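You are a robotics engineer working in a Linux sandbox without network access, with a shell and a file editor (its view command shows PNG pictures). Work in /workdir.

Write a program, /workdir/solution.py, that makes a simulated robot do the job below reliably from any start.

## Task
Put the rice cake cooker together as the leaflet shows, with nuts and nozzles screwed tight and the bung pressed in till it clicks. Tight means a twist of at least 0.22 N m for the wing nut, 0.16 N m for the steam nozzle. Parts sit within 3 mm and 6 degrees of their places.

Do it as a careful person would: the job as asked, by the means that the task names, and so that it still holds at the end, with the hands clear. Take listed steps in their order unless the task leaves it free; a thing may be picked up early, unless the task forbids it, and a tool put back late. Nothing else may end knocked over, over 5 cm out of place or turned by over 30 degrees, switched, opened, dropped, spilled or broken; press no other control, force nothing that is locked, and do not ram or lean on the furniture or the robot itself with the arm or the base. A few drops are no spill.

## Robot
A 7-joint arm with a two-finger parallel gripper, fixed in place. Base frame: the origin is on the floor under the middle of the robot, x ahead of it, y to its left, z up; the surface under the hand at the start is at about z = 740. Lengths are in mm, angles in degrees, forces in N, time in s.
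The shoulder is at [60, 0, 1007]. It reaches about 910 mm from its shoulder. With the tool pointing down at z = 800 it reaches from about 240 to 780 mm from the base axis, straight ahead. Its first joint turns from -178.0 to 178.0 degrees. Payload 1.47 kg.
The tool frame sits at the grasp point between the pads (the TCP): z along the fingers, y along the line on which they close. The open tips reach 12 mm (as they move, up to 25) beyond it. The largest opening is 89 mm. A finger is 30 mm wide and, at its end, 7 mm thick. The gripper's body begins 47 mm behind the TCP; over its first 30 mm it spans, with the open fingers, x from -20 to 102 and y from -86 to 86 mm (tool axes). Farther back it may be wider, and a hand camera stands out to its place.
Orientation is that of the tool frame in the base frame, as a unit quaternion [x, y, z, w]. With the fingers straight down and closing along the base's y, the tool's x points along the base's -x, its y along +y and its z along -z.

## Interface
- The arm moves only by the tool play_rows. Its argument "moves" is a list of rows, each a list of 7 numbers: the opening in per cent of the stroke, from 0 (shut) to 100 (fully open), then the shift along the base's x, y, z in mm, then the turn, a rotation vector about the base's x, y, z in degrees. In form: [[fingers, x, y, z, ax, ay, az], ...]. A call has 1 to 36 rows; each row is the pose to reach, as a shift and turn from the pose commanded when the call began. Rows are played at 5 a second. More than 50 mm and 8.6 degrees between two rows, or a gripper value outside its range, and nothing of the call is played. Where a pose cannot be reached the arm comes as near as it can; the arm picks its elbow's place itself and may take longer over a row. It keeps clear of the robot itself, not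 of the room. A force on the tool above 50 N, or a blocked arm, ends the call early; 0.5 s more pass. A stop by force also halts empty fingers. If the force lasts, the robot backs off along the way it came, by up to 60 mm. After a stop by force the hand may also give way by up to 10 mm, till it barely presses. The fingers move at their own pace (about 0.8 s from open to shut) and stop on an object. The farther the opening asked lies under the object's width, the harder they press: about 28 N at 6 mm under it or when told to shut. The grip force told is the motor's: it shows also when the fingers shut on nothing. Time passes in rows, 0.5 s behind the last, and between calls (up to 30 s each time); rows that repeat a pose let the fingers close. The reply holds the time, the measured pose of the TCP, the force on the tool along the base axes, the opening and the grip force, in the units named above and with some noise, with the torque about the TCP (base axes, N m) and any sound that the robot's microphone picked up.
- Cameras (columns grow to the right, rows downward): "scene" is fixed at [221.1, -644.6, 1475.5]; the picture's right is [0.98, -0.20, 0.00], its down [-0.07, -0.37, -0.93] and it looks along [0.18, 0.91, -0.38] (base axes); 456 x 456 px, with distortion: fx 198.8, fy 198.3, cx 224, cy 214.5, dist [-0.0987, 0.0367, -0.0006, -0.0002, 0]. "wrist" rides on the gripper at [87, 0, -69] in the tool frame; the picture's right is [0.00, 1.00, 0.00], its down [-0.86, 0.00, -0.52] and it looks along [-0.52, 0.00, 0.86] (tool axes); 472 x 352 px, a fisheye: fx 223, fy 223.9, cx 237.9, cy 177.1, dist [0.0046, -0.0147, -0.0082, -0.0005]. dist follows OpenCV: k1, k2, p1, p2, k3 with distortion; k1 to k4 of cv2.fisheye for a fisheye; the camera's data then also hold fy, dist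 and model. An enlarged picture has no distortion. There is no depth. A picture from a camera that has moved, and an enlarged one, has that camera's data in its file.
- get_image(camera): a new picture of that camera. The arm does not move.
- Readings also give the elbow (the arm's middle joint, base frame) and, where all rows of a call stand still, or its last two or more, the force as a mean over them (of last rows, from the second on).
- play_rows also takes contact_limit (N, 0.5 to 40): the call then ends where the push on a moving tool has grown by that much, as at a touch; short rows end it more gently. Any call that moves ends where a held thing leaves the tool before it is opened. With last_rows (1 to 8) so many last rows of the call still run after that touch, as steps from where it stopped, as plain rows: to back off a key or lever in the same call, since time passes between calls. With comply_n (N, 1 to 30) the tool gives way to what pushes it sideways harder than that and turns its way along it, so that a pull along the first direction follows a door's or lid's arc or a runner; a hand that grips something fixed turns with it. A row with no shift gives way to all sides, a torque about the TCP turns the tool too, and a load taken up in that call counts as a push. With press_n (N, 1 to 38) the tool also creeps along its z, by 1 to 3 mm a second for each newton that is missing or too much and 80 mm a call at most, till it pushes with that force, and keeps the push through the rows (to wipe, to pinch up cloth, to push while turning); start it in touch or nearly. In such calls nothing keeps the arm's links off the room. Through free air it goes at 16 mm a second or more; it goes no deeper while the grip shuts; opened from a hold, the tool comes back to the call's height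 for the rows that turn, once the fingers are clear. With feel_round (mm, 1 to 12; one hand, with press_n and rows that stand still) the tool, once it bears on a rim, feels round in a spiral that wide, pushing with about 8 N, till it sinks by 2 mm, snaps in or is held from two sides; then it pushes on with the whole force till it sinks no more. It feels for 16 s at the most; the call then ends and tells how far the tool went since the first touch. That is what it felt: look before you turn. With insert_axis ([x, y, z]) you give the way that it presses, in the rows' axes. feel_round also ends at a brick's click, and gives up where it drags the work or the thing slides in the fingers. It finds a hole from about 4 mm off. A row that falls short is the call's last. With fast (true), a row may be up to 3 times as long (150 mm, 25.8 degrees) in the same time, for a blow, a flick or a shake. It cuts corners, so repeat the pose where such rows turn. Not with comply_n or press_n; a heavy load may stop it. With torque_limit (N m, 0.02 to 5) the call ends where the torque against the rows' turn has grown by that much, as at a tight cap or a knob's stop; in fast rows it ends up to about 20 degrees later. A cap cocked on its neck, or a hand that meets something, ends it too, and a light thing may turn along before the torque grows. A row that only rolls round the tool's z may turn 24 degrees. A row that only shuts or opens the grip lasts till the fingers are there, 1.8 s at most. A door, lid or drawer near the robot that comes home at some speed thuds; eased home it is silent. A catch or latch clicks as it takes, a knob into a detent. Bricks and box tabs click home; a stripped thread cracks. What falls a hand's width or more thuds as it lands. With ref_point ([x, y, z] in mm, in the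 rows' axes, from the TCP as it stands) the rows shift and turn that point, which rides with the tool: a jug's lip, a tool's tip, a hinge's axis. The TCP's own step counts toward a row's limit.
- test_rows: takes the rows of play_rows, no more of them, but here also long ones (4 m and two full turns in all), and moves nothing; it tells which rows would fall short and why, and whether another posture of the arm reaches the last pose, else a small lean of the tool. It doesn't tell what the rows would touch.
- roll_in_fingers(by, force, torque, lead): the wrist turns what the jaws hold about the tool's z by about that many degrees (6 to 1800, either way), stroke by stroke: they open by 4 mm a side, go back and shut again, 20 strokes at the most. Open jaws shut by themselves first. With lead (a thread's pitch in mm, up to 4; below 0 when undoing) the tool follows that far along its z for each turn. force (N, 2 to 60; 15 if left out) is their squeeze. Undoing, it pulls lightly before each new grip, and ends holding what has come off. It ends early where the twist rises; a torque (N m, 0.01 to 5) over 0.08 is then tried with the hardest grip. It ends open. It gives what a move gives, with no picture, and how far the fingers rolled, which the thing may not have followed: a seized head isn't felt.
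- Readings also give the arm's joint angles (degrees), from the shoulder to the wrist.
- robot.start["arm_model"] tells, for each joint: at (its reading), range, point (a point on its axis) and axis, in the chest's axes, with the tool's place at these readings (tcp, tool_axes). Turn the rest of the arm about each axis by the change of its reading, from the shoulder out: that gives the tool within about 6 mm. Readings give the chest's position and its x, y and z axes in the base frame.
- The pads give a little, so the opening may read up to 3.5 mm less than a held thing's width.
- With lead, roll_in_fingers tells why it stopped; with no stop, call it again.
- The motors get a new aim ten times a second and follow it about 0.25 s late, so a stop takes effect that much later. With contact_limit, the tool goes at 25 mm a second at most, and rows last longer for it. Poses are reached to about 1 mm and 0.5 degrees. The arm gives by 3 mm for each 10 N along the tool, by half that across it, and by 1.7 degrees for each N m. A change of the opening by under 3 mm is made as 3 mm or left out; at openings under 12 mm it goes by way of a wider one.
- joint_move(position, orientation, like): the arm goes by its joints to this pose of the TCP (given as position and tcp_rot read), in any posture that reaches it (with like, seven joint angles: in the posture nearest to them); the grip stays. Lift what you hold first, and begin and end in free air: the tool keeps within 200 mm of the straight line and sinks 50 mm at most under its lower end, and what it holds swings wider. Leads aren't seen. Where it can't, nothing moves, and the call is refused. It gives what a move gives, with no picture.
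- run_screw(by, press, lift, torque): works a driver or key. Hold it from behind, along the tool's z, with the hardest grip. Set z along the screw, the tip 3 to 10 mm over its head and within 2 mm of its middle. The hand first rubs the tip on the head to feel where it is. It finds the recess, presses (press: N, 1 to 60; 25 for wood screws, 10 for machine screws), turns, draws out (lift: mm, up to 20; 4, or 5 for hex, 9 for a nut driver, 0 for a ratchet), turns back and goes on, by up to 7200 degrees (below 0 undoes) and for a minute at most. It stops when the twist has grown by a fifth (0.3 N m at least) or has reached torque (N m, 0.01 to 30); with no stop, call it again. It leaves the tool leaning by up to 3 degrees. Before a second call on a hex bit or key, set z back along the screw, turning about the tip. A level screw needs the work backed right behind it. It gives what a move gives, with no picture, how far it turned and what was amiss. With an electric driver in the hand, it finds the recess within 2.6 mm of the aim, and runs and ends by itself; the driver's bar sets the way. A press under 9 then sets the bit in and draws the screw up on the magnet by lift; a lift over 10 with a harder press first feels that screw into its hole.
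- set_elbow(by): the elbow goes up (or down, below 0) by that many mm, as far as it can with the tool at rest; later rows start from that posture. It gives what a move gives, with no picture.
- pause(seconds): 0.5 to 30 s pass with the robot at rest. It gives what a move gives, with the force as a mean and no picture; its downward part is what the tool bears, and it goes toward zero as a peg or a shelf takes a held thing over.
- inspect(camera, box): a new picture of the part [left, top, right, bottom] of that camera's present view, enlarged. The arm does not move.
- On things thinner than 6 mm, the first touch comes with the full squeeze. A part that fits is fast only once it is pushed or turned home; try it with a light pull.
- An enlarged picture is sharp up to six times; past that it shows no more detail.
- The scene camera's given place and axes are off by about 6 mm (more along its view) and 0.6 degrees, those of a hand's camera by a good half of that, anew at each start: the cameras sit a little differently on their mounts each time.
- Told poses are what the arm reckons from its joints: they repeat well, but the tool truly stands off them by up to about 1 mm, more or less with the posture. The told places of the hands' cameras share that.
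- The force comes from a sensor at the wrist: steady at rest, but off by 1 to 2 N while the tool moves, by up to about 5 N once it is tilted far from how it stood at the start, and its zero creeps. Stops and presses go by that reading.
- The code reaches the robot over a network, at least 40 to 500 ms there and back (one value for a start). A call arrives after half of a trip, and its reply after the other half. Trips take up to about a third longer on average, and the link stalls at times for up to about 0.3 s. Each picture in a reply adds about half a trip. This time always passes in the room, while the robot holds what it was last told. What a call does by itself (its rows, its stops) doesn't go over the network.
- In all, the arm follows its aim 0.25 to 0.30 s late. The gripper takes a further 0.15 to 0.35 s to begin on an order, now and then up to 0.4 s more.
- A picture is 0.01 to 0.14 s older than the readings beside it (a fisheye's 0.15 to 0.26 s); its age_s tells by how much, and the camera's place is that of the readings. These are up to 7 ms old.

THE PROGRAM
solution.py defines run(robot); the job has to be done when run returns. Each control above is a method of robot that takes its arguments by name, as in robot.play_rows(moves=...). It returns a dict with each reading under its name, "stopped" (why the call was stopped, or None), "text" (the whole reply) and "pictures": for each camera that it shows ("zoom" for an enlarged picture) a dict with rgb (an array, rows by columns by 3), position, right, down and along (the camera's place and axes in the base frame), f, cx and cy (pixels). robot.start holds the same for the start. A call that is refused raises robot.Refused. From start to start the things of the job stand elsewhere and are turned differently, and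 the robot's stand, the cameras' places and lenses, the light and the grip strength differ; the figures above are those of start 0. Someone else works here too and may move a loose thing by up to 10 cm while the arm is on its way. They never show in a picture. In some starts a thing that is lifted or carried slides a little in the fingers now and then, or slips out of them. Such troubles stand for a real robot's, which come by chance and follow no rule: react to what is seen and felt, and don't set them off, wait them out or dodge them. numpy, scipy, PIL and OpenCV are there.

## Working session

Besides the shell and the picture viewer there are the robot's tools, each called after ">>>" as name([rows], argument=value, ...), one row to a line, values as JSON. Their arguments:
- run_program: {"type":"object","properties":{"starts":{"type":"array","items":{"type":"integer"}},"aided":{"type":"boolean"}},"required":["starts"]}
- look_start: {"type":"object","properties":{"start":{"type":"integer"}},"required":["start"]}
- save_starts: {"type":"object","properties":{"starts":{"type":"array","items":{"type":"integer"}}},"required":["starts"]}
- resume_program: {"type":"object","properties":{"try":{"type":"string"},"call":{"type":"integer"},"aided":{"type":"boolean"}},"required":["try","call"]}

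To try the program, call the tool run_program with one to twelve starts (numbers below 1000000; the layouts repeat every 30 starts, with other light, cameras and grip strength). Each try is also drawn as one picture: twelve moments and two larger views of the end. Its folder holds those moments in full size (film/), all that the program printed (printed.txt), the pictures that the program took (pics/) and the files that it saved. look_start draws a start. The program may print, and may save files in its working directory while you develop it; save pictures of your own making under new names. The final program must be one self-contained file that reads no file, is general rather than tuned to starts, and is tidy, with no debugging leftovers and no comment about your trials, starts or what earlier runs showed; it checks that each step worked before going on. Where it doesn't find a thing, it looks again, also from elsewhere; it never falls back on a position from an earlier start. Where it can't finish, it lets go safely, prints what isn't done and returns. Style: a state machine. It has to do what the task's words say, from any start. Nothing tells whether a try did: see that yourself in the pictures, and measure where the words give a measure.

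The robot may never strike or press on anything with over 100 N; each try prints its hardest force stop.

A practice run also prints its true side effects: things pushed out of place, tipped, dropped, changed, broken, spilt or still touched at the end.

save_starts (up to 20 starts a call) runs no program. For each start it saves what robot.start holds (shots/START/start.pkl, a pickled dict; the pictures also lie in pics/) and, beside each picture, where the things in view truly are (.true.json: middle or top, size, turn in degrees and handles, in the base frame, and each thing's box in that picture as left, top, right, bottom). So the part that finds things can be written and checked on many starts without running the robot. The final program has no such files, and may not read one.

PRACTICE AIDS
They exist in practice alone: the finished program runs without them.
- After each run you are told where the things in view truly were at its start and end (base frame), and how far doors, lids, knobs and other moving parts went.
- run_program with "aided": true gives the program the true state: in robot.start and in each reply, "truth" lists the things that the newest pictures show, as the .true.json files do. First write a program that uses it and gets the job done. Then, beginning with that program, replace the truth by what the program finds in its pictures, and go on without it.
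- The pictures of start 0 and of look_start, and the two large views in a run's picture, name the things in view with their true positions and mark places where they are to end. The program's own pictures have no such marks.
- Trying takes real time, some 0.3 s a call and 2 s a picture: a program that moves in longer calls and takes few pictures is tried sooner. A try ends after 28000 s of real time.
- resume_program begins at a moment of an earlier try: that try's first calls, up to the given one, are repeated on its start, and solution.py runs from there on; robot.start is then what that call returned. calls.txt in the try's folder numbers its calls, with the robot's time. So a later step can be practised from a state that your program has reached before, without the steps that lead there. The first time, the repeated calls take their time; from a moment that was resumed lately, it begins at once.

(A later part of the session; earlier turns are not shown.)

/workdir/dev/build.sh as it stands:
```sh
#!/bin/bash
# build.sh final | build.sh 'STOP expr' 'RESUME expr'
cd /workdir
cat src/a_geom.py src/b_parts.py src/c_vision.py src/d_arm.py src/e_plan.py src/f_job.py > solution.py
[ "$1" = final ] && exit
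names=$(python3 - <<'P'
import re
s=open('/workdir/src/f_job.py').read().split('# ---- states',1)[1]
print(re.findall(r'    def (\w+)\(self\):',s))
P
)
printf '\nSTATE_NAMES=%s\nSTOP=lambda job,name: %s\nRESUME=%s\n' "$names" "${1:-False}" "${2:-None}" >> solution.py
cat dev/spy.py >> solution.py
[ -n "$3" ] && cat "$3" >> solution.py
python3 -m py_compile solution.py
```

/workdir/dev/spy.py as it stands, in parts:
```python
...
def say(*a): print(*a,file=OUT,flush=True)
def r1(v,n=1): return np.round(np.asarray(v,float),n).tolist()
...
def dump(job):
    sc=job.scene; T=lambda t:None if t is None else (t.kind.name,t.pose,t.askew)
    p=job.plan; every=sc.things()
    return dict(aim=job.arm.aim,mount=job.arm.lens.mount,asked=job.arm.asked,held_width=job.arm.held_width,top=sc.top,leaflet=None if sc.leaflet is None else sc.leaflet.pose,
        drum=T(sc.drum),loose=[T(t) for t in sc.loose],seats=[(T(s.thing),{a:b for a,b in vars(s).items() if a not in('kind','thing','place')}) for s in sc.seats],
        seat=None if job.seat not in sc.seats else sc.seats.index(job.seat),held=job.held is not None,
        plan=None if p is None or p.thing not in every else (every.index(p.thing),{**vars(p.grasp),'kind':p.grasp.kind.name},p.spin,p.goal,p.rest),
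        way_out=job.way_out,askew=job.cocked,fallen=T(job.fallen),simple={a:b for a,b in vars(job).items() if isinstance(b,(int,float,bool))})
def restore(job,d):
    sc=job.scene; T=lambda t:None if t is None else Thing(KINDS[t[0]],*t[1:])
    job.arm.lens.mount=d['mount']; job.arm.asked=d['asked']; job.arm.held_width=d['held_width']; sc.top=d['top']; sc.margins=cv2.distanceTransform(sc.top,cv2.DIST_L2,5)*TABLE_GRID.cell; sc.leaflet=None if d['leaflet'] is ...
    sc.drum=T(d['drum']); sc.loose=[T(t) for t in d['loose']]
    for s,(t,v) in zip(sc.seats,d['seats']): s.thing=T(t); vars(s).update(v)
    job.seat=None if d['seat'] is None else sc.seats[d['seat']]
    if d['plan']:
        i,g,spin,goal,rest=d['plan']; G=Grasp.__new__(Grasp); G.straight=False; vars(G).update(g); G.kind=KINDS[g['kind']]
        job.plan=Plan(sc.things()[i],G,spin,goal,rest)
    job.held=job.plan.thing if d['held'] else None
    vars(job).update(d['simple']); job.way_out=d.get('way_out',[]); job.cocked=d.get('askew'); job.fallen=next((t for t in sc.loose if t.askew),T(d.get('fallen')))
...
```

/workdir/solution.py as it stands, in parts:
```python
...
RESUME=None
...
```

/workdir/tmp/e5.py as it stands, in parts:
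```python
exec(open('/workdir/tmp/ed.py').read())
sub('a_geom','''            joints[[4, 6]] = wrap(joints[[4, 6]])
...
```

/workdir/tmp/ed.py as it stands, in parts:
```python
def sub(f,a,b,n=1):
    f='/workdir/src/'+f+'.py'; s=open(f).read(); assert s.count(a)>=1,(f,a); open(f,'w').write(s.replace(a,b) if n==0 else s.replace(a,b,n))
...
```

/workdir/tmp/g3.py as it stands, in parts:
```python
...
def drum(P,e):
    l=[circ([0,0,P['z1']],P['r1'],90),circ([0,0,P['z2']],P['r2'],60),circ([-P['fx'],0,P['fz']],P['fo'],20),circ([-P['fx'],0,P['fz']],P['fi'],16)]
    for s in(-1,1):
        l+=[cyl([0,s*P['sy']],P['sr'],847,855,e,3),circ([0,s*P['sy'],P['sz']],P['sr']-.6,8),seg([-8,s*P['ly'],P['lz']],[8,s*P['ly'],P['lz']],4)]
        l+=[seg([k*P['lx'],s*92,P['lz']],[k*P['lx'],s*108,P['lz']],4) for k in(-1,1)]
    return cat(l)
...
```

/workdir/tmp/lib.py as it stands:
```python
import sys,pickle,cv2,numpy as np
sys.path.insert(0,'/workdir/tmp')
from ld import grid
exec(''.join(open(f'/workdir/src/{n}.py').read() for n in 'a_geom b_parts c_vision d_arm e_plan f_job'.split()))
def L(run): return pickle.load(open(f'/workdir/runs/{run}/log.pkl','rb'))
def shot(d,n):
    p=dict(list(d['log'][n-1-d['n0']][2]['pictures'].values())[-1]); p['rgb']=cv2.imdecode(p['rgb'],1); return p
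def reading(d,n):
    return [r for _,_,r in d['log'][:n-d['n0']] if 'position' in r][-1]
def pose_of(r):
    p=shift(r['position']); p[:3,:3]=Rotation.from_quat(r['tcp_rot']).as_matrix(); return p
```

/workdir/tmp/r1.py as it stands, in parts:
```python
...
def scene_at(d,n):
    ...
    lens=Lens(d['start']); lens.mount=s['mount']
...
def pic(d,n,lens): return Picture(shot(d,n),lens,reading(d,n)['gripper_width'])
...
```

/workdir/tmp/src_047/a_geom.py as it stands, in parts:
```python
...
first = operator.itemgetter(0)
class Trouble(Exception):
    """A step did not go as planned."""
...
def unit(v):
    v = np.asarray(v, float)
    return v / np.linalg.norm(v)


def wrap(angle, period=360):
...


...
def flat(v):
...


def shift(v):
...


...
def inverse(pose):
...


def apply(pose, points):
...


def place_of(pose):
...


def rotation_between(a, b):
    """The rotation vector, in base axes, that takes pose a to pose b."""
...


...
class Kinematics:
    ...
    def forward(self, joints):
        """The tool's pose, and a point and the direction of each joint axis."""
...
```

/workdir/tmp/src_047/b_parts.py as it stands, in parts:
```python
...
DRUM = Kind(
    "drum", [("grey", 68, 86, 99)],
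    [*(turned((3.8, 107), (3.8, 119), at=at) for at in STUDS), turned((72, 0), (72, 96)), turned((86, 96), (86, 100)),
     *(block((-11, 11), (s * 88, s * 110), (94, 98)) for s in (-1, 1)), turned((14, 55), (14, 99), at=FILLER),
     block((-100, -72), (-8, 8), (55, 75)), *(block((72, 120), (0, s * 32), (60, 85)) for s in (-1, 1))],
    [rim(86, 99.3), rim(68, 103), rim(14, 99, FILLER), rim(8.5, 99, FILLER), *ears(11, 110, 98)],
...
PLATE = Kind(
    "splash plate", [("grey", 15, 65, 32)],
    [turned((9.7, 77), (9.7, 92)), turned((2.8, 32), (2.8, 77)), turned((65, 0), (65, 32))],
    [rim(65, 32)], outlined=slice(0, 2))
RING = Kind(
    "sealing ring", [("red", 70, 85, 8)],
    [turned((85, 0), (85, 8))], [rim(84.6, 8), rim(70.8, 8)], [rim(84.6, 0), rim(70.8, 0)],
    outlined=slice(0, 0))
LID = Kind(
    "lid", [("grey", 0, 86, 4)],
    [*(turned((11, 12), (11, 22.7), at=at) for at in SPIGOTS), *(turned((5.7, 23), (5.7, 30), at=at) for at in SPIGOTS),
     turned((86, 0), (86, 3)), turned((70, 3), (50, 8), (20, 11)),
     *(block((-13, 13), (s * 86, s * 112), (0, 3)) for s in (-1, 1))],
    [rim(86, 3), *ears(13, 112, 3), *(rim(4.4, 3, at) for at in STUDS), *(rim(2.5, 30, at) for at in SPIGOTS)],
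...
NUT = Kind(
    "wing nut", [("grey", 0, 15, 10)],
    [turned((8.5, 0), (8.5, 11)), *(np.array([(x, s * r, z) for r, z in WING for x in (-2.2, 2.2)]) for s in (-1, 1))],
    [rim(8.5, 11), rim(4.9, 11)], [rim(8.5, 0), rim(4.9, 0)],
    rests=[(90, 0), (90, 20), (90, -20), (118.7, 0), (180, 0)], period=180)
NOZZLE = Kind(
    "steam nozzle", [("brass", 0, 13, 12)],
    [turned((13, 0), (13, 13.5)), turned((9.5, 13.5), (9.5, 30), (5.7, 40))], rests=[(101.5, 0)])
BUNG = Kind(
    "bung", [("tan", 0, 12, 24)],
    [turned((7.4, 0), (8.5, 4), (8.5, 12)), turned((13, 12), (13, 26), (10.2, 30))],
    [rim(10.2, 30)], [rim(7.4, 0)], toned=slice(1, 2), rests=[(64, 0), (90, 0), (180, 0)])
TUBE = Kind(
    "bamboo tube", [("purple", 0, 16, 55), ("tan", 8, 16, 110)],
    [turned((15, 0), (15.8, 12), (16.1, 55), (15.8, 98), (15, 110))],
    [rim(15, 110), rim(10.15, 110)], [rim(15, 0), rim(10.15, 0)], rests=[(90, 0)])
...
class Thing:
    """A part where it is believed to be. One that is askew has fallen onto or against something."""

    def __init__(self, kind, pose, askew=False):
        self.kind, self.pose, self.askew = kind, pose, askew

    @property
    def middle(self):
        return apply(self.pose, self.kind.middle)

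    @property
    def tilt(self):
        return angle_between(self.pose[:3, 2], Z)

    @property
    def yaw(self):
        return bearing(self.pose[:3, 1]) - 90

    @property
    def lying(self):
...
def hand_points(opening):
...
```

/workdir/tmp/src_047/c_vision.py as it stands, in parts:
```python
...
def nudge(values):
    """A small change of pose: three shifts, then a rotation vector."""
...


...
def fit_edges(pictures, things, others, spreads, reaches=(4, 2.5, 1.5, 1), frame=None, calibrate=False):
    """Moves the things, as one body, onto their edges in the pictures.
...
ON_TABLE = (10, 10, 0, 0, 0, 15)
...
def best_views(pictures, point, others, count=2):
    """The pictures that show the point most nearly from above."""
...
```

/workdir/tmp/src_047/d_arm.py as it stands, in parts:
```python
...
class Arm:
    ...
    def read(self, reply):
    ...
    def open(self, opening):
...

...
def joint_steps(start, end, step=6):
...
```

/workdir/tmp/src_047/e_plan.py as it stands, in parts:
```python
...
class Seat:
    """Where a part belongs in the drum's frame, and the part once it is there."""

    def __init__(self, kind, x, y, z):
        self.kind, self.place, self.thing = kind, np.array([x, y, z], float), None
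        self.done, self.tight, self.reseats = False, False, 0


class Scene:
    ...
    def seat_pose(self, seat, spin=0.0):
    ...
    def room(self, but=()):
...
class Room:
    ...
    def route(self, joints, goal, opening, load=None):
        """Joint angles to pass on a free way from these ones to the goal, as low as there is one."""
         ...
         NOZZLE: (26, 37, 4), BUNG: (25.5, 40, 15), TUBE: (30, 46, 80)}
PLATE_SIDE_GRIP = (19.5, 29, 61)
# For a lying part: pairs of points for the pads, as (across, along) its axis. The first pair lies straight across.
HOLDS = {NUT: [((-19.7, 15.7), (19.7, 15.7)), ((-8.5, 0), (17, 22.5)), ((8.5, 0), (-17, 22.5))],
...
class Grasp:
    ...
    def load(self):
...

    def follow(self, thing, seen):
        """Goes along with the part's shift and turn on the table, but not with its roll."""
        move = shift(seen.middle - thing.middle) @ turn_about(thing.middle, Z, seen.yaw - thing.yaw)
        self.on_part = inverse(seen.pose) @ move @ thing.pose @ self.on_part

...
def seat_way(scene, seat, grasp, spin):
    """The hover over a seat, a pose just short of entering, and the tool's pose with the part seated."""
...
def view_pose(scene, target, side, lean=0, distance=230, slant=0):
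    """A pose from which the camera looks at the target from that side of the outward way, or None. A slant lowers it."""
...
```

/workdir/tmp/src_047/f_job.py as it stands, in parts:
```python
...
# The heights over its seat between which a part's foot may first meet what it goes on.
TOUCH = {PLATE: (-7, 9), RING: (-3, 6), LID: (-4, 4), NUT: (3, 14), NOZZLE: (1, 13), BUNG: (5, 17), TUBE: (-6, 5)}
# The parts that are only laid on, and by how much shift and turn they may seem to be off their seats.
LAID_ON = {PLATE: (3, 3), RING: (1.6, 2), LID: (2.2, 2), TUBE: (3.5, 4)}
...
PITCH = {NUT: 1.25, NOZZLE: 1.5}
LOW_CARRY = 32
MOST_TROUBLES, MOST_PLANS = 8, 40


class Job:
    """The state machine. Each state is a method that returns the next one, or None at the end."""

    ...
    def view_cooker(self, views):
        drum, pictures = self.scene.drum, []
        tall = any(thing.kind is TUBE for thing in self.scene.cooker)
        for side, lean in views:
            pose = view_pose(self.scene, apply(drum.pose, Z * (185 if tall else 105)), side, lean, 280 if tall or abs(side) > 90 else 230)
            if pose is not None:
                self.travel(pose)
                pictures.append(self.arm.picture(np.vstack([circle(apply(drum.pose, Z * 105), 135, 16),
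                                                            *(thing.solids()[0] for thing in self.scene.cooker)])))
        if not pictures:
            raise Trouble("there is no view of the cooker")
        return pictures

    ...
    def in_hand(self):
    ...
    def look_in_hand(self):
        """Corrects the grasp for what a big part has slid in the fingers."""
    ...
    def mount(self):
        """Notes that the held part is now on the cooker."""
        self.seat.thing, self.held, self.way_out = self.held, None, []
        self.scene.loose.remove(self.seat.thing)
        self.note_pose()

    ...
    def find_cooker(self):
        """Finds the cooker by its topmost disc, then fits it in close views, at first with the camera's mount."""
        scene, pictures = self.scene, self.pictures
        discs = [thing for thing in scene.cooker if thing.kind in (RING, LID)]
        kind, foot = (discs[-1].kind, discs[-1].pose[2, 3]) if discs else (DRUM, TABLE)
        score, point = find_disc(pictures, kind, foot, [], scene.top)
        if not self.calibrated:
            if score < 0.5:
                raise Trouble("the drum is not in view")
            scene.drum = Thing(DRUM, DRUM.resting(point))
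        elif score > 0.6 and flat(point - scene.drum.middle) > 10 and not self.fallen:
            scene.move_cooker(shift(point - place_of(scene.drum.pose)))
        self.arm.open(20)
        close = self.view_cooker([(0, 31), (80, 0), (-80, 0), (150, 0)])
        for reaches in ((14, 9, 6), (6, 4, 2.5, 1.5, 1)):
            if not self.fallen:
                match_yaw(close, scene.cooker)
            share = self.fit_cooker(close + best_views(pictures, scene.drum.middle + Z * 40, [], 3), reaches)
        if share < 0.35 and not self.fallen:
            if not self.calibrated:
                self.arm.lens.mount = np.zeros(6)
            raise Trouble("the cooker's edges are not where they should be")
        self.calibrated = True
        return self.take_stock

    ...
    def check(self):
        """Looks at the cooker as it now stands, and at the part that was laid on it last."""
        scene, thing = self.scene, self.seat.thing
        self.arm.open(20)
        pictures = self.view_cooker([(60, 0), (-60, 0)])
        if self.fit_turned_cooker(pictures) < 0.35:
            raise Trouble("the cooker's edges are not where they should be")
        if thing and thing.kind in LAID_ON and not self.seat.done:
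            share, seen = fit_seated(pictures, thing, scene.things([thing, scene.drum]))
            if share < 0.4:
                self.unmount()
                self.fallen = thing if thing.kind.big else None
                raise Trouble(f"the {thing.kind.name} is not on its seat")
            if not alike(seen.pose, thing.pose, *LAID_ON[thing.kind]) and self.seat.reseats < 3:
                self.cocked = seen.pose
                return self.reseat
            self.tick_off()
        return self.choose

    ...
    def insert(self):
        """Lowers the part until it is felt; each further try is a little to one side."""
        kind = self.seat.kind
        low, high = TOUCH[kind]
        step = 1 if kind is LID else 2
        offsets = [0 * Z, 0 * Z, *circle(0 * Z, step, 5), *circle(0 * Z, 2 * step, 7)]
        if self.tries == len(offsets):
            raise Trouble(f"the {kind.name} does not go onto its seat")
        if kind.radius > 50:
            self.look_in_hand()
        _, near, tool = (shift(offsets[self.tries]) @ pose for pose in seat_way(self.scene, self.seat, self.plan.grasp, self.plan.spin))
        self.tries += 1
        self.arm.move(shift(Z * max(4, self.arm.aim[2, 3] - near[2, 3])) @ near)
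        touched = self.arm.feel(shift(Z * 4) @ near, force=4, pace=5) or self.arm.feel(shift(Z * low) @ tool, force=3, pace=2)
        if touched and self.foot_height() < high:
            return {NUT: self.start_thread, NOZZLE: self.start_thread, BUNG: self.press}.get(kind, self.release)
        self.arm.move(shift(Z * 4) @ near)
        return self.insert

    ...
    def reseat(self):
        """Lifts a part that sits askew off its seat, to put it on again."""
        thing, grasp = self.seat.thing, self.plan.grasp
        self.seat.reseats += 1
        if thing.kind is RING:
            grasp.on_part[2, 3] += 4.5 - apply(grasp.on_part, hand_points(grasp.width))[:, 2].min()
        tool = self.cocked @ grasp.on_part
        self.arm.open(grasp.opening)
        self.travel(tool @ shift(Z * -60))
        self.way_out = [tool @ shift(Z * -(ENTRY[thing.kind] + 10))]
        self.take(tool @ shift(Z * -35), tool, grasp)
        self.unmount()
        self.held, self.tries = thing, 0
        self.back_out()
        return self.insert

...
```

>>> run_program(starts=[76,91,75,78,77,90,92,93], aided=true)

```text
start 76: the program ran to its end; ended at 153 s after 75 calls; force stops 0; side effects: none; picture: runs/048_start76/film.png
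truly, at the start (base frame, mm): cooker drum middle [415.0, 348.0, 800.0], turned -45.0 degrees; splash plate middle [655.0, 256.0, 786.0], turned -46.0 degrees; sealing ring middle [550.0, 87.0, 744.0], turned 46.0 degrees; cooker lid middle [252.0, 640.0, 755.0], turned 46.0 degrees; bamboo tube middle [234.0, 394.0, 795.0], turned -60.0 degrees; bamboo tube middle [97.0, 612.0, 795.0], turned -20.0 degrees; bamboo tube middle [202.0, 463.0, 795.0], turned -73.0 degrees; wing nut middle [247.0, 306.0, 748.0], turned 64.0 degrees; wing nut middle [321.0, 489.0, 748.0], turned 113.0 degrees; steam nozzle middle [313.0, 236.0, 751.0], turned -171.0 degrees; steam nozzle middle [159.0, 547.0, 751.0], turned -85.0 degrees; steam nozzle middle [132.0, 445.0, 751.0], turned 175.0 degrees; filler bung middle [761.0, 208.0, 755.0], turned -117.0 degrees
truly, at the end (base frame, mm): cooker drum middle [415.0, 348.0, 800.0], turned -45.0 degrees; splash plate middle [655.0, 256.0, 786.0], turned -46.0 degrees; sealing ring middle [550.0, 87.0, 744.0], turned 46.0 degrees; cooker lid middle [252.0, 640.0, 755.0], turned 46.0 degrees; bamboo tube middle [234.0, 394.0, 795.0], turned -60.0 degrees; bamboo tube middle [97.0, 612.0, 795.0], turned -20.0 degrees; bamboo tube middle [202.0, 463.0, 795.0], turned -73.0 degrees; wing nut middle [247.0, 306.0, 748.0], turned 64.0 degrees; wing nut middle [321.0, 489.0, 748.0], turned 113.0 degrees; steam nozzle middle [313.0, 236.0, 751.0], turned -171.0 degrees; steam nozzle middle [159.0, 547.0, 751.0], turned -85.0 degrees; steam nozzle middle [132.0, 445.0, 751.0], turned 175.0 degrees; filler bung middle [761.0, 208.0, 755.0], turned -117.0 degrees

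start 91: the program ran to its end; ended at 137 s after 82 calls; force stops 0; side effects: none; picture: runs/048_start91/film.png
truly, at the start (base frame, mm): cooker drum middle [507.0, 46.0, 800.0], turned -95.0 degrees; splash plate middle [595.0, -190.0, 786.0], turned -93.0 degrees; sealing ring middle [400.0, -257.0, 744.0], turned 17.0 degrees; cooker lid middle [589.0, 364.0, 755.0], turned -95.0 degrees; bamboo tube middle [319.0, 434.0, 795.0], turned 19.0 degrees; bamboo tube middle [410.0, 418.0, 795.0], turned -5.0 degrees; bamboo tube middle [329.0, 354.0, 795.0], turned 97.0 degrees; wing nut middle [421.0, 234.0, 748.0], turned -140.0 degrees; wing nut middle [337.0, 48.0, 748.0], turned -11.0 degrees; steam nozzle middle [349.0, 139.0, 751.0], turned 160.0 degrees; steam nozzle middle [291.0, 122.0, 751.0], turned 116.0 degrees; steam nozzle middle [317.0, -66.0, 751.0], turned 40.0 degrees; filler bung middle [541.0, -343.0, 755.0], turned -85.0 degrees
truly, at the end (base frame, mm): cooker drum middle [507.0, 46.0, 800.0], turned -95.0 degrees; splash plate middle [595.0, -190.0, 786.0], turned -93.0 degrees; sealing ring middle [400.0, -257.0, 744.0], turned 17.0 degrees; cooker lid middle [589.0, 364.0, 755.0], turned -95.0 degrees; bamboo tube middle [319.0, 434.0, 795.0], turned 19.0 degrees; bamboo tube middle [329.0, 354.0, 795.0], turned 97.0 degrees; wing nut middle [421.0, 234.0, 748.0], turned -140.0 degrees; wing nut middle [337.0, 48.0, 748.0], turned -11.0 degrees; steam nozzle middle [349.0, 139.0, 751.0], turned 160.0 degrees; steam nozzle middle [291.0, 122.0, 751.0], turned 116.0 degrees; steam nozzle middle [317.0, -66.0, 751.0], turned 40.0 degrees; filler bung middle [541.0, -343.0, 755.0], turned -85.0 degrees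; cooker leaflet middle [813.0, -156.0, 873.0], turned -86.0 degrees

start 75: the program ran to its end; ended at 123 s after 78 calls; force stops 0; side effects: none; picture: runs/048_start75/film.png
truly, at the start (base frame, mm): cooker drum middle [490.0, 103.0, 800.0], turned -90.0 degrees; splash plate middle [609.0, -181.0, 786.0], turned 26.0 degrees; sealing ring middle [378.0, -210.0, 744.0], turned -152.0 degrees; cooker lid middle [549.0, 404.0, 755.0], turned 86.0 degrees; bamboo tube middle [357.0, 332.0, 795.0], turned -136.0 degrees; bamboo tube middle [340.0, 405.0, 795.0], turned 129.0 degrees; bamboo tube middle [407.0, 539.0, 795.0], turned 118.0 degrees; wing nut middle [327.0, 270.0, 748.0], turned 30.0 degrees; wing nut middle [320.0, 139.0, 748.0], turned -9.0 degrees; steam nozzle middle [672.0, 80.0, 751.0], turned -79.0 degrees; steam nozzle middle [336.0, -10.0, 751.0], turned -117.0 degrees; steam nozzle middle [398.0, 270.0, 751.0], turned 34.0 degrees; filler bung middle [642.0, -336.0, 755.0], turned 153.0 degrees
truly, at the end (base frame, mm): cooker drum middle [490.0, 103.0, 800.0], turned -90.0 degrees; splash plate middle [609.0, -181.0, 786.0], turned 26.0 degrees; sealing ring middle [378.0, -210.0, 744.0], turned -152.0 degrees; cooker lid middle [549.0, 404.0, 755.0], turned 86.0 degrees; bamboo tube middle [357.0, 332.0, 795.0], turned -136.0 degrees; bamboo tube middle [340.0, 405.0, 795.0], turned 129.0 degrees; bamboo tube middle [407.0, 539.0, 795.0], turned 118.0 degrees; wing nut middle [327.0, 270.0, 748.0], turned 30.0 degrees; wing nut middle [320.0, 139.0, 748.0], turned -9.0 degrees; steam nozzle middle [672.0, 80.0, 751.0], turned -79.0 degrees; steam nozzle middle [336.0, -10.0, 751.0], turned -117.0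 degrees; steam nozzle middle [398.0, 270.0, 751.0], turned 34.0 degrees; filler bung middle [642.0, -336.0, 755.0], turned 153.0 degrees

start 78: the program ran to its end; ended at 127 s after 75 calls; force stops 0; side effects: none; picture: runs/048_start78/film.png
truly, at the start (base frame, mm): cooker drum middle [435.0, 59.0, 800.0], turned -99.0 degrees; splash plate middle [571.0, -217.0, 786.0], turned 152.0 degrees; sealing ring middle [355.0, -195.0, 744.0], turned -90.0 degrees; cooker lid middle [567.0, 372.0, 755.0], turned 62.0 degrees; bamboo tube middle [359.0, 353.0, 795.0], turned 68.0 degrees; bamboo tube middle [375.0, 473.0, 795.0], turned 157.0 degrees; bamboo tube middle [266.0, 443.0, 795.0], turned -176.0 degrees; wing nut middle [265.0, 100.0, 748.0], turned 86.0 degrees; wing nut middle [270.0, 10.0, 748.0], turned 19.0 degrees; steam nozzle middle [373.0, 256.0, 751.0], turned 1.0 degrees; steam nozzle middle [270.0, 272.0, 751.0], turned -124.0 degrees; steam nozzle middle [403.0, -321.0, 751.0], turned 70.0 degrees; filler bung middle [604.0, -347.0, 755.0], turned 155.0 degrees
truly, at the end (base frame, mm): cooker drum middle [435.0, 59.0, 800.0], turned -99.0 degrees; splash plate middle [571.0, -217.0, 786.0], turned 152.0 degrees; sealing ring middle [355.0, -195.0, 744.0], turned -90.0 degrees; cooker lid middle [567.0, 372.0, 755.0], turned 62.0 degrees; bamboo tube middle [359.0, 353.0, 795.0], turned 68.0 degrees; bamboo tube middle [375.0, 473.0, 795.0], turned 157.0 degrees; bamboo tube middle [266.0, 443.0, 795.0], turned -176.0 degrees; wing nut middle [270.0, 10.0, 748.0], turned 19.0 degrees; steam nozzle middle [373.0, 256.0, 751.0], turned 1.0 degrees; steam nozzle middle [270.0, 272.0, 751.0], turned -124.0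 degrees; steam nozzle middle [403.0, -321.0, 751.0], turned 70.0 degrees; filler bung middle [604.0, -347.0, 755.0], turned 155.0 degrees

start 77: the program ran to its end; ended at 139 s after 75 calls; force stops 0; side effects: none; picture: runs/048_start77/film.png
truly, at the start (base frame, mm): cooker drum middle [524.0, 399.0, 800.0], turned 40.0 degrees; splash plate middle [696.0, 270.0, 786.0], turned -54.0 degrees; sealing ring middle [575.0, 71.0, 744.0], turned 16.0 degrees; cooker lid middle [343.0, 650.0, 755.0], turned -123.0 degrees; bamboo tube middle [134.0, 471.0, 795.0], turned -58.0 degrees; bamboo tube middle [162.0, 587.0, 795.0], turned 51.0 degrees; bamboo tube middle [266.0, 395.0, 795.0], turned -136.0 degrees; wing nut middle [171.0, 506.0, 748.0], turned 144.0 degrees; wing nut middle [370.0, 174.0, 748.0], turned -30.0 degrees; steam nozzle middle [243.0, 531.0, 751.0], turned 33.0 degrees; steam nozzle middle [384.0, 246.0, 751.0], turned -116.0 degrees; steam nozzle middle [301.0, 324.0, 751.0], turned -95.0 degrees; filler bung middle [798.0, 132.0, 755.0], turned 94.0 degrees
truly, at the end (base frame, mm): cooker drum middle [524.0, 399.0, 800.0], turned 40.0 degrees; splash plate middle [696.0, 270.0, 786.0], turned -54.0 degrees; sealing ring middle [575.0, 71.0, 744.0], turned 16.0 degrees; cooker lid middle [343.0, 650.0, 755.0], turned -123.0 degrees; bamboo tube middle [134.0, 471.0, 795.0], turned -58.0 degrees; bamboo tube middle [162.0, 587.0, 795.0], turned 51.0 degrees; bamboo tube middle [266.0, 395.0, 795.0], turned -136.0 degrees; wing nut middle [171.0, 506.0, 748.0], turned 144.0 degrees; wing nut middle [370.0, 174.0, 748.0], turned -30.0 degrees; steam nozzle middle [243.0, 531.0, 751.0], turned 33.0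 degrees; steam nozzle middle [384.0, 246.0, 751.0], turned -116.0 degrees; steam nozzle middle [301.0, 324.0, 751.0], turned -95.0 degrees; filler bung middle [798.0, 132.0, 755.0], turned 94.0 degrees; cooker leaflet middle [884.0, 444.0, 873.0], turned -35.0 degrees

start 90: the program ran to its end; ended at 133 s after 74 calls; force stops 0; side effects: none; picture: runs/048_start90/film.png
truly, at the start (base frame, mm): cooker drum middle [530.0, 440.0, 800.0], turned -41.0 degrees; splash plate middle [775.0, 261.0, 786.0], turned 54.0 degrees; sealing ring middle [655.0, 77.0, 744.0], turned 140.0 degrees; cooker lid middle [397.0, 722.0, 755.0], turned -58.0 degrees; bamboo tube middle [135.0, 515.0, 795.0], turned -98.0 degrees; bamboo tube middle [260.0, 526.0, 795.0], turned -170.0 degrees; bamboo tube middle [98.0, 600.0, 795.0], turned -29.0 degrees; wing nut middle [292.0, 427.0, 748.0], turned -16.0 degrees; wing nut middle [570.0, 175.0, 748.0], turned 125.0 degrees; steam nozzle middle [453.0, 283.0, 751.0], turned -125.0 degrees; steam nozzle middle [390.0, 335.0, 751.0], turned 158.0 degrees; steam nozzle middle [339.0, 382.0, 751.0], turned -58.0 degrees; filler bung middle [605.0, 265.0, 755.0], turned 169.0 degrees
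truly, at the end (base frame, mm): cooker drum middle [530.0, 440.0, 800.0], turned -41.0 degrees; splash plate middle [775.0, 261.0, 786.0], turned 54.0 degrees; sealing ring middle [655.0, 77.0, 744.0], turned 140.0 degrees; cooker lid middle [397.0, 722.0, 755.0], turned -58.0 degrees; bamboo tube middle [135.0, 515.0, 795.0], turned -98.0 degrees; bamboo tube middle [260.0, 526.0, 795.0], turned -170.0 degrees; bamboo tube middle [98.0, 600.0, 795.0], turned -29.0 degrees; wing nut middle [570.0, 175.0, 748.0], turned 125.0 degrees; steam nozzle middle [453.0, 283.0, 751.0], turned -125.0 degrees; steam nozzle middle [390.0, 335.0, 751.0], turned 158.0 degrees; steam nozzle middle [339.0, 382.0, 751.0], turned -58.0 degrees; filler bung middle [605.0, 265.0, 755.0], turned 169.0 degrees

start 92: the program ran to its end; ended at 128 s after 75 calls; force stops 0; side effects: none; picture: runs/048_start92/film.png
truly, at the start (base frame, mm): cooker drum middle [345.0, 490.0, 800.0], turned -45.0 degrees; splash plate middle [585.0, 391.0, 786.0], turned 48.0 degrees; sealing ring middle [430.0, 255.0, 744.0], turned 43.0 degrees; cooker lid middle [287.0, 792.0, 755.0], turned -33.0 degrees; bamboo tube middle [-17.0, 715.0, 795.0], turned 25.0 degrees; bamboo tube middle [149.0, 625.0, 795.0], turned 151.0 degrees; bamboo tube middle [76.0, 673.0, 795.0], turned -30.0 degrees; wing nut middle [100.0, 508.0, 748.0], turned -151.0 degrees; wing nut middle [612.0, 188.0, 748.0], turned -151.0 degrees; steam nozzle middle [283.0, 314.0, 751.0], turned -99.0 degrees; steam nozzle middle [84.0, 583.0, 751.0], turned -39.0 degrees; steam nozzle middle [158.0, 463.0, 751.0], turned -94.0 degrees; filler bung middle [720.0, 275.0, 755.0], turned -79.0 degrees
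truly, at the end (base frame, mm): cooker drum middle [345.0, 490.0, 800.0], turned -45.0 degrees; splash plate middle [585.0, 391.0, 786.0], turned 48.0 degrees; sealing ring middle [430.0, 255.0, 744.0], turned 43.0 degrees; cooker lid middle [287.0, 792.0, 755.0], turned -33.0 degrees; bamboo tube middle [-17.0, 715.0, 795.0], turned 25.0 degrees; bamboo tube middle [149.0, 625.0, 795.0], turned 151.0 degrees; bamboo tube middle [76.0, 673.0, 795.0], turned -30.0 degrees; wing nut middle [100.0, 508.0, 748.0], turned -151.0 degrees; wing nut middle [612.0, 188.0, 748.0], turned -151.0 degrees; steam nozzle middle [283.0, 314.0, 751.0], turned -99.0 degrees; steam nozzle middle [84.0, 583.0, 751.0], turned -39.0 degrees; steam nozzle middle [158.0, 463.0, 751.0], turned -94.0 degrees; filler bung middle [720.0, 275.0, 755.0], turned -79.0 degrees

start 93: the program ran to its end; ended at 141 s after 75 calls; force stops 0; side effects: none; picture: runs/048_start93/film.png
truly, at the start (base frame, mm): cooker drum middle [461.0, 392.0, 800.0], turned -47.0 degrees; splash plate middle [671.0, 297.0, 786.0], turned -49.0 degrees; sealing ring middle [566.0, 148.0, 744.0], turned -45.0 degrees; cooker lid middle [324.0, 653.0, 755.0], turned -108.0 degrees; bamboo tube middle [109.0, 523.0, 795.0], turned -153.0 degrees; bamboo tube middle [175.0, 394.0, 795.0], turned -147.0 degrees; bamboo tube middle [229.0, 498.0, 795.0], turned 1.0 degrees; wing nut middle [263.0, 422.0, 748.0], turned 32.0 degrees; wing nut middle [399.0, 203.0, 751.0], turned -10.0 degrees; steam nozzle middle [340.0, 259.0, 751.0], turned 159.0 degrees; steam nozzle middle [301.0, 330.0, 751.0], turned -117.0 degrees; steam nozzle middle [483.0, 67.0, 751.0], turned 21.0 degrees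; filler bung middle [702.0, 94.0, 755.0], turned -54.0 degrees
truly, at the end (base frame, mm): cooker drum middle [461.0, 392.0, 800.0], turned -47.0 degrees; splash plate middle [671.0, 297.0, 786.0], turned -49.0 degrees; sealing ring middle [566.0, 148.0, 744.0], turned -45.0 degrees; cooker lid middle [324.0, 653.0, 755.0], turned -108.0 degrees; bamboo tube middle [109.0, 523.0, 795.0], turned -153.0 degrees; bamboo tube middle [175.0, 394.0, 795.0], turned -147.0 degrees; bamboo tube middle [229.0, 498.0, 795.0], turned 1.0 degrees; wing nut middle [263.0, 422.0, 748.0], turned 32.0 degrees; wing nut middle [399.0, 203.0, 751.0], turned -10.0 degrees; steam nozzle middle [340.0, 259.0, 751.0], turned 159.0 degrees; steam nozzle middle [301.0, 330.0, 751.0], turned -117.0 degrees; steam nozzle middle [483.0, 67.0, 751.0], turned 21.0 degrees; filler bung middle [702.0, 94.0, 755.0], turned -54.0 degrees
```

```bash
cd /workdir; cat > tmp/c2.py <<'E'
__name__='x'
exec(open('/workdir/tmp/r1.py').read())
def probe(lens,m,ref):
    # error of in-hand points, in tool axes, if mount m is used when ref is true
    P=np.array([[0,0,20],[0,78,20],[0,-78,20],[60,0,20],[0,0,110]])
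    a=lens.on_tool@nudge(m)@inverse(lens.on_tool@nudge(ref))
    e=apply(a,P)-P
    return np.hypot(e[:,0],e[:,1]).max(), rotation_between(np.eye(4),a)[2]
SETS={'cur':None}
res={}
for s in (76,91,75,78,77,90,92,93):
    run=f'048_start{s}'; d=L(run); txt=open(f'/workdir/runs/{run}/log.txt').read()
    views={(int(a),int(b),int(c)):int(n) for n,a,b,c in re.findall(r'VIEW (\d+) (-?\d+) (-?\d+) (\d+)',txt)}
    n1=max(d['states']); name,st,sc,lens=scene_at(d,n1+1); m0=lens.mount.copy(); p0=sc.drum.pose.copy()
    nf=[k for k,v in d['states'].items() if v[0]=='find_cooker'][0]
    insp=[n for n,(nm,kw,r) in enumerate(d['log'],1) if nm=='inspect']
    survey=[pic(d,n,lens) for n in insp if n<=nf]; close=[pic(d,n,lens) for n in insp if nf<n<=n1]
    far=best_views(survey,sc.drum.middle+Z*40,[],3)
    V={k:pic(d,n,lens) for k,n in views.items()}
    u=[u for u in d['log'][insp[-1]-1][2]['truth'] if u['name']=='cooker drum'][0]
    def fit(P,rounds=1):
        lens.mount=m0.copy(); t=Thing(DRUM,p0.copy())
        for _ in range(rounds): sh,h=fit_edges(P,[t],[],ON_TABLE,(4,2.5,1.5,1,1),t.pose.copy(),calibrate=True)
        return lens.mount.copy(),sh,wrap(t.yaw-u['yaw'])
    ref,sh,y=fit(close+far+list(V.values()),2)
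    print(s,len(V),'ref',np.round(ref,2),'%.2f yaw %.1f'%(sh,y),'| used',np.round(m0,2),np.round(probe(lens,m0,ref),2))
    G=lambda *ks:[V[k] for k in ks if k in V]
    sets={'again':close+far,
      'A':close[:1]+G((80,25,230),(-80,25,230))+close[3:]+far,
      'B':close+G((80,25,230),(-80,25,230))+far,
      'C':close+G((80,25,230),(-80,25,230),(80,-18,230),(-80,-18,230))+far,
      'D':close+G((60,35,300),(-60,35,300))+far,
      'E':close+G((80,25,230),(-80,25,230),(0,0,160))+far,
      'F':close+G((80,25,230),(-80,25,230),(0,0,160),(-150,20,230))+far}
    for k,P in sets.items():
        m,sh,y=fit(P); res.setdefault(k,[]).append([*probe(lens,m,ref),y])
for k,v in res.items(): v=np.array(v); print(k,'shift',np.round(v[:,0],1),'rot',np.round(v[:,1],1),'yaw',np.round(v[:,2],1))
E
time python3 tmp/c2.py
```

```text
76 15 ref [-3.71  2.99 -3.94  0.33 -0.28 -0.41] 0.74 yaw 0.4 | used [-3.87  4.24 -4.55  0.57 -0.24 -1.  ] [ 1.06 -0.52]
91 15 ref [-2.96  1.37 -8.94  0.41  0.11 -0.08] 0.70 yaw 0.4 | used [-3.08  2.08 -9.46  0.54  0.12 -0.34] [ 0.42 -0.23]
75 15 ref [-0.69  0.22 -4.71  0.05  0.   -0.06] 0.72 yaw 0.3 | used [-0.93  0.49 -4.91  0.08  0.01 -0.19] [ 0.29 -0.11]
78 13 ref [ 3.57  1.73  2.07 -0.01 -0.03 -0.12] 0.75 yaw 0.2 | used [ 3.19  1.46  1.92 -0.07  0.02 -0.15] [ 0.38 -0.05]
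77 15 ref [-2.86 -3.03  3.95 -0.16 -0.35 -0.29] 0.78 yaw -0.3 | used [-2.93 -3.81  4.15 -0.34 -0.33 -0.35] [ 0.39 -0.07]
90 15 ref [ 1.82  2.24  4.48 -0.17  0.2  -0.03] 0.72 yaw -0.3 | used [ 1.95  1.98  4.07 -0.28  0.19 -0.12] [ 0.38 -0.06]
92 15 ref [ 0.37 -2.17 -6.85 -0.09  0.19  0.3 ] 0.76 yaw -0.0 | used [ 0.23 -2.81 -6.85 -0.26  0.23  0.36] [0.34 0.04]
93 15 ref [-2.69  4.07 -3.97 -0.03 -0.18 -0.47] 0.75 yaw -0.0 | used [-2.79  4.31 -3.71 -0.01 -0.14 -0.48] [ 0.34 -0.02]
again shift [1.1 0.4 0.3 0.4 0.4 0.5 0.3 0.4] rot [-0.5 -0.2 -0.1 -0.1 -0.1 -0.1  0.  -0. ] yaw [ 0.9  0.6  0.4  0.2 -0.2 -0.3 -0.1 -0.1]
A shift [0.4 0.6 0.7 0.5 0.2 0.4 0.3 0.4] rot [-0.2 -0.4 -0.2 -0.1 -0.1 -0.1  0.  -0. ] yaw [ 0.6  0.8  0.5  0.3 -0.2 -0.4 -0.1 -0. ]
B shift [0.6 0.4 0.5 0.2 0.2 0.3 0.3 0.4] rot [-0.3 -0.2 -0.1 -0.1 -0.1 -0.1  0.  -0.1] yaw [ 0.7  0.6  0.5  0.3 -0.2 -0.4 -0.1 -0. ]
C shift [0.5 0.3 0.4 0.3 0.3 0.3 0.3 0.4] rot [-0.3 -0.2 -0.1 -0.1 -0.1 -0.1  0.  -0.1] yaw [ 0.7  0.6  0.5  0.2 -0.2 -0.3 -0.1 -0.1]
D shift [0.6 0.5 0.4 0.4 0.4 0.4 0.2 0.5] rot [-0.3 -0.3 -0.1 -0.1 -0.1 -0.   0.  -0. ] yaw [ 0.5  0.7  0.4  0.2 -0.2 -0.3 -0.1 -0. ]
E shift [0.4 0.3 0.1 0.3 0.2 0.4 0.4 0.2] rot [-0.1 -0.1 -0.  -0.1 -0.  -0.1  0.  -0. ] yaw [ 0.4  0.6  0.3  0.3 -0.2 -0.3 -0.1 -0. ]
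F shift [0.3 0.2 0.1 0.3 0.1 0.2 0.2 0.1] rot [-0.1 -0.1 -0.  -0.  -0.  -0.   0.  -0. ] yaw [ 0.5  0.5  0.3  0.3 -0.2 -0.3 -0.  -0. ]
real	0m33.121s
user	1m1.573s
sys	0m0.343s
```

```bash
cd /workdir; cat tmp/ed.py; cat > tmp/e1.py <<'E'
exec(open('/workdir/tmp/ed.py').read())
sub('a_geom','return v / np.linalg.norm(v)','return v / max(np.linalg.norm(v), 1e-9)')
sub('f_job','''        for side, lean in views:
            pose = view_pose(self.scene, apply(drum.pose, Z * (185 if tall else 105)), side, lean, 280 if tall or abs(side) > 90 else 230)
''','''        for side, lean, distance in views:
            pose = view_pose(self.scene, apply(drum.pose, Z * (185 if tall else 105)), side, lean, 280 if tall else distance)
''')
sub('f_job','''self.view_cooker([(0, 31), (80, 0), (-80, 0), (150, 0)])''','''self.view_cooker(ROUND_VIEWS if self.calibrated else ROUND_VIEWS + CALIBRATION_VIEWS)''')
sub('f_job','''self.view_cooker([(60, 0), (-60, 0)])''','''self.view_cooker(CHECK_VIEWS)''')
sub('f_job','''LOW_CARRY = 32
''','''LOW_CARRY = 32
# Views of the cooker: the camera's side, the tool's lean and the distance.
CHECK_VIEWS = [(60, 0, 230), (-60, 0, 230)]
ROUND_VIEWS = [(0, 31, 230), (-80, 0, 230), (80, 0, 230), (150, 0, 280)]
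CALIBRATION_VIEWS = [(80, 25, 230), (0, 0, 160), (-80, 25, 230), (-150, 20, 230)]
''')
sub('f_job','RING: (-3, 6), LID','RING: (-3, 2.2), LID')
sub('f_job','''        kind = self.seat.kind
        low, high = TOUCH[kind]
        step = 1 if kind is LID else 2
''','''        kind, grasp = self.seat.kind, self.plan.grasp
        low, high = TOUCH[kind]
        if kind is RING and grasp.ends < RING_HIGH_GRIP - 1:  # These fingers meet the drum's collar first.
            high += 4
        step = 1 if kind in (RING, LID) else 2
''')
sub('f_job','''        if self.tries == len(offsets):
            raise''','''        if self.tries == len(offsets):
            for seat in self.scene.seats[:2] if kind is LID else ():
                seat.done, seat.reseats = False, 0
            raise''')
sub('f_job','''        if kind.radius > 50:
            self.look_in_hand()
        _, near, tool = (shift(offsets[self.tries]) @ pose for pose in seat_way(self.scene, self.seat, self.plan.grasp, self.plan.spin))''','''        if kind in LAID_ON:
            self.look_in_hand()
        _, near, tool = (shift(offsets[self.tries]) @ pose for pose in seat_way(self.scene, self.seat, grasp, self.plan.spin))''')
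sub('f_job','''        thing, grasp = self.seat.thing, self.plan.grasp
        self.seat.reseats += 1
        if thing.kind is RING:
            grasp.on_part[2, 3] += 4.5 - apply(grasp.on_part, hand_points(grasp.width))[:, 2].min()
''','''        self.plan = self.seat.plan
        thing, grasp = self.seat.thing, self.plan.grasp
        self.seat.reseats += 1
        if thing.kind is RING:
            grasp.on_part[2, 3] += RING_HIGH_GRIP - grasp.ends
''')
sub('f_job','''        self.seat.thing, self.held, self.way_out = self.held, None, []
''','''        self.seat.thing, self.seat.plan, self.held, self.way_out = self.held, self.plan, None, []
''')
sub('e_plan','''        self.kind, self.place, self.thing = kind, np.array([x, y, z], float), None
''','''        self.kind, self.place, self.thing, self.plan = kind, np.array([x, y, z], float), None, None
''')
sub('e_plan','''    """Where a part belongs in the drum's frame, and the part once it is there."""''','''    """Where a part belongs in the drum's frame, and the part and the plan that brought it once it is there."""''')
sub('e_plan','''PLATE_SIDE_GRIP = (19.5, 29, 61)
''','''PLATE_SIDE_GRIP, RING_HIGH_GRIP = (19.5, 29, 61), 4.5
''')
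sub('e_plan','''    def follow(self, thing, seen):''','''    @property
    def ends(self):
        """How high the fingers' ends are over the part's foot."""
        return apply(self.on_part, hand_points(self.width))[:, 2].min()

    def follow(self, thing, seen):''')
E
python3 tmp/e1.py; python3 - <<'E'
s=open('/workdir/dev/spy.py').read()
s=s.replace("if a not in('kind','thing','place')}","if a not in('kind','thing','place','plan')}")
s=s.replace("    job.held=job.plan.thing if","    if job.seat and job.seat.thing: job.seat.plan=job.plan\n    job.held=job.plan.thing if")
open('/workdir/dev/spy.py','w').write(s)
E
python3 - <<'E'
import pickle
for s in (79,77,78,92):
    d=pickle.load(open(f'/workdir/runs/047_start{s}/log.pkl','rb')); last=None; out=[]
    for n,(nm,kw,r) in enumerate(d['log'],1):
        for u in r.get('truth') or []:
            if u['name']=='cooker drum' and (last is None or abs(u['yaw']-last)>=2):
                prev=[d['states'][k][0] for k in sorted(d['states']) if k<n][-3:]
                out.append(f"{n}:{u['yaw']:.0f}{prev[-2:-1]}"); last=u['yaw']
    print(s,*out)
E
```

```text
def sub(f,a,b,n=1):
    f='/workdir/src/'+f+'.py'; s=open(f).read(); assert s.count(a)>=1,(f,a); open(f,'w').write(s.replace(a,b) if n==0 else s.replace(a,b,n))
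def between(f,a,b,new):
    f='/workdir/src/'+f+'.py'; s=open(f).read(); i=s.index(a); j=s.index(b,i) if b else len(s); open(f,'w').write(s[:i]+new+s[j:])
79 1:-45[] 336:-47['run_nut'] 354:-49['check'] 355:-52['regrip'] 408:-55['start_thread'] 463:-61['start_thread'] 535:-65['start_thread']
77 1:40[] 332:38['check'] 333:36['regrip'] 389:27['start_thread']
78 1:-99[] 383:-101['carry'] 459:-103['check'] 460:-106['regrip'] 461:-109['regrip'] 564:-111['start_thread']
92 1:-45[] 311:-47['regrip'] 370:-50['start_thread'] 424:-58['start_thread']
```

```bash
cd /workdir; grep -h " roll " runs/047_start7[79]/log.txt | sed -E 's/ q\[[^]]*\]//; s/, /,/g' | cut -c1-330; python3 - <<'E'
import pickle
d=pickle.load(open('/workdir/runs/047_start77/log.pkl','rb'))
for n,(nm,kw,r) in enumerate(d['log'],1):
    if nm=='roll_in_fingers' and n<395: print(n,r['text'][:700],'\n')
E
```

```text
  #388 t802.1 roll   {'by': 400,'force': 60,'torque': 0.25,'lead': 1.5} p[526.0,397.7,902.8] w38.4 F[-0.64,-0.39,-0.11] M0.02  {'fingers rolled': 400.0,'strokes': 3}
  #389 t854.6 roll   {'by': 1440,'force': 60,'torque': 0.25,'lead': 1.5} p[526.2,397.4,900.4] w38.4 F[-0.51,-0.31,-0.18] M0.02 the twist at the wrist rose to the torque asked for {'fingers rolled': 517.0,'strokes': 5}
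  #446 t979.1 roll   {'by': 400,'force': 60,'torque': 0.25,'lead': 1.5} p[481.0,374.0,902.4] w38.4 F[-0.14,-0.51,-0.42] M0.03  {'fingers rolled': 400.0,'strokes': 3}
  #447 t1032.2 roll   {'by': 1440,'force': 60,'torque': 0.25,'lead': 1.5} p[481.1,373.9,900.1] w38.7 F[-0.35,-0.45,-0.23] M0.02 the twist at the wrist rose to the torque asked for {'fingers rolled': 504.0,'strokes': 5}
  #498 t1150.8 roll   {'by': 400,'force': 60,'torque': 0.25,'lead': 1.5} p[571.1,418.3,902.4] w38.7 F[-0.53,-0.55,-0.42] M0.03  {'fingers rolled': 400.0,'strokes': 3}
  #499 t1203.0 roll   {'by': 1440,'force': 60,'torque': 0.25,'lead': 1.5} p[571.3,418.5,900.5] w39.2 F[-0.47,-0.53,-0.4] M0.02 the twist at the wrist rose to the torque asked for {'fingers rolled': 523.0,'strokes': 5}
  #407 t746.9 roll   {'by': 400,'force': 60,'torque': 0.25,'lead': 1.5} p[406.2,477.6,902.6] w38.9 F[0.24,-0.12,0.35] M-0.02  {'fingers rolled': 400.0,'strokes': 3}
  #408 t798.3 roll   {'by': 1440,'force': 60,'torque': 0.25,'lead': 1.5} p[405.6,477.7,901.4] w39.2 F[0.0,-0.17,0.31] M-0.03 the twist at the wrist rose to the torque asked for {'fingers rolled': 492.0,'strokes': 5}
  #462 t913.9 roll   {'by': 400,'force': 60,'torque': 0.25,'lead': 1.5} p[376.4,518.5,902.2] w38.1 F[0.37,0.18,0.48] M-0.03  {'fingers rolled': 400.0,'strokes': 3}
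  #463 t966.8 roll   {'by': 1440,'force': 60,'torque': 0.25,'lead': 1.5} p[377.1,517.2,899.9] w38.5 F[0.3,0.46,0.57] M-0.03 the twist at the wrist rose to the torque asked for {'fingers rolled': 503.0,'strokes': 5}
  #534 t1111.7 roll   {'by': 400,'force': 60,'torque': 0.25,'lead': 1.5} p[426.4,430.1,901.8] w38.5 F[0.2,0.01,0.55] M-0.04  {'fingers rolled': 400.0,'strokes': 3}
  #535 t1163.6 roll   {'by': 1440,'force': 60,'torque': 0.25,'lead': 1.5} p[427.3,431.1,899.9] w38.5 F[0.09,0.11,0.27] M-0.02 the twist at the wrist rose to the torque asked for {'fingers rolled': 498.0,'strokes': 5}
388 time: 802.1
position: [526.0, 397.7, 902.8]
tcp_rot: [0.709, -0.705, 0.001, -0.001]
contact_force: [-0.5, -0.4, -0.2]
mean force: [-0.64, -0.39, -0.11]
moment: [0.07, -0.1, 0.02]
gripper_width: 38.4
grip_force: 0.0
joint angles: [48.6, 31.2, -10.6, 85.5, 6.0, 63.8, 126.6]
elbow: [197.0, 141.1, 1230.8]
chest position: [0.0, -0.1, 1007.0]
chest axes: [[1.0, 0.0, 0.0], [0.0, 1.0, 0.0], [0.0, 0.0, 1.0]]
fingers rolled: 400.0
strokes: 3 

389 time: 854.6
position: [526.2, 397.4, 900.4]
tcp_rot: [0.992, -0.123, -0.003, 0.001]
contact_force: [-0.4, -0.4, -0.2]
mean force: [-0.51, -0.31, -0.18]
moment: [0.08, -0.09, 0.02]
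gripper_width: 38.4
grip_force: 0.1
joint angles: [37.0, 31.3, 4.4, 85.1, -2.4, 64.0, 56.0]
elbow: [215.0, 122.2, 1229.9]
chest position: [0.0, -0.1, 1007.0]
chest axes: [[1.0, 0.0, 0.0], [0.0, 1.0, 0.0], [0.0, 0.0, 1.0]]
fingers rolled: 517.0
strokes: 5
stopped: the twist at the wrist rose to the torque asked for 
```

```bash
cd /workdir; cat > dev/d2.py <<'E'

# drops near the cooker, with the real recovery
import zlib
SEED=1; CHANCE={PLATE:0.35,RING:0.35,LID:0.6,NUT:0,NOZZLE:0,BUNG:0,TUBE:0}; CAP=2400
RNG=None; TRIED=set()
def drop_at(self,dist):
    scene=self.scene; load=self.plan.grasp.load
    stops=scene.room([self.held]).route(self.arm.joints,seat_way(scene,self.seat,self.plan.grasp,self.plan.spin)[0],round(self.arm.opening),load)
    goal=place_of(scene.seat_pose(self.seat)); done=[stops[0]]
    for a,b in zip(stops,stops[1:]):
        for q in joint_steps(a,b,0.4):
            c=place_of(self.arm.kinematics.forward(q)[0]@inverse(self.plan.grasp.on_part))
            if flat(c-goal)<dist: break
        else: done.append(b); continue
        done.append(q); break
    self.way_out=[]; self.arm.follow(done); t=self.in_hand()
    self.arm.open(self.plan.grasp.opening+20); self.arm.read(SPY.pause(seconds=1.5))
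    say('!! DROP',SPY.n,t.kind.name,'from',r1(apply(inverse(scene.drum.pose),t.middle),0))
    raise Trouble('test drop')
_carry=Job.carry
@functools.wraps(_carry)
def carry(self):
    global RNG
    if RNG is None: RNG=np.random.default_rng(zlib.crc32(self.arm.robot.start['pictures']['wrist']['rgb'].tobytes())+SEED)
    k=self.scene.seats.index(self.seat); kind=self.seat.kind
    if k not in TRIED and not RESUME:
        TRIED.add(k)
        if RNG.random()<CHANCE[kind]: drop_at(self,RNG.uniform(20,190) if kind.big else RNG.uniform(3,140))
    return _carry(self)
Job.carry=carry
E
dev/build.sh "job.troubles>=5 or job.seat and job.seat.kind is NUT and name=='carry'" None dev/d2.py
```

```text
(no output)
```

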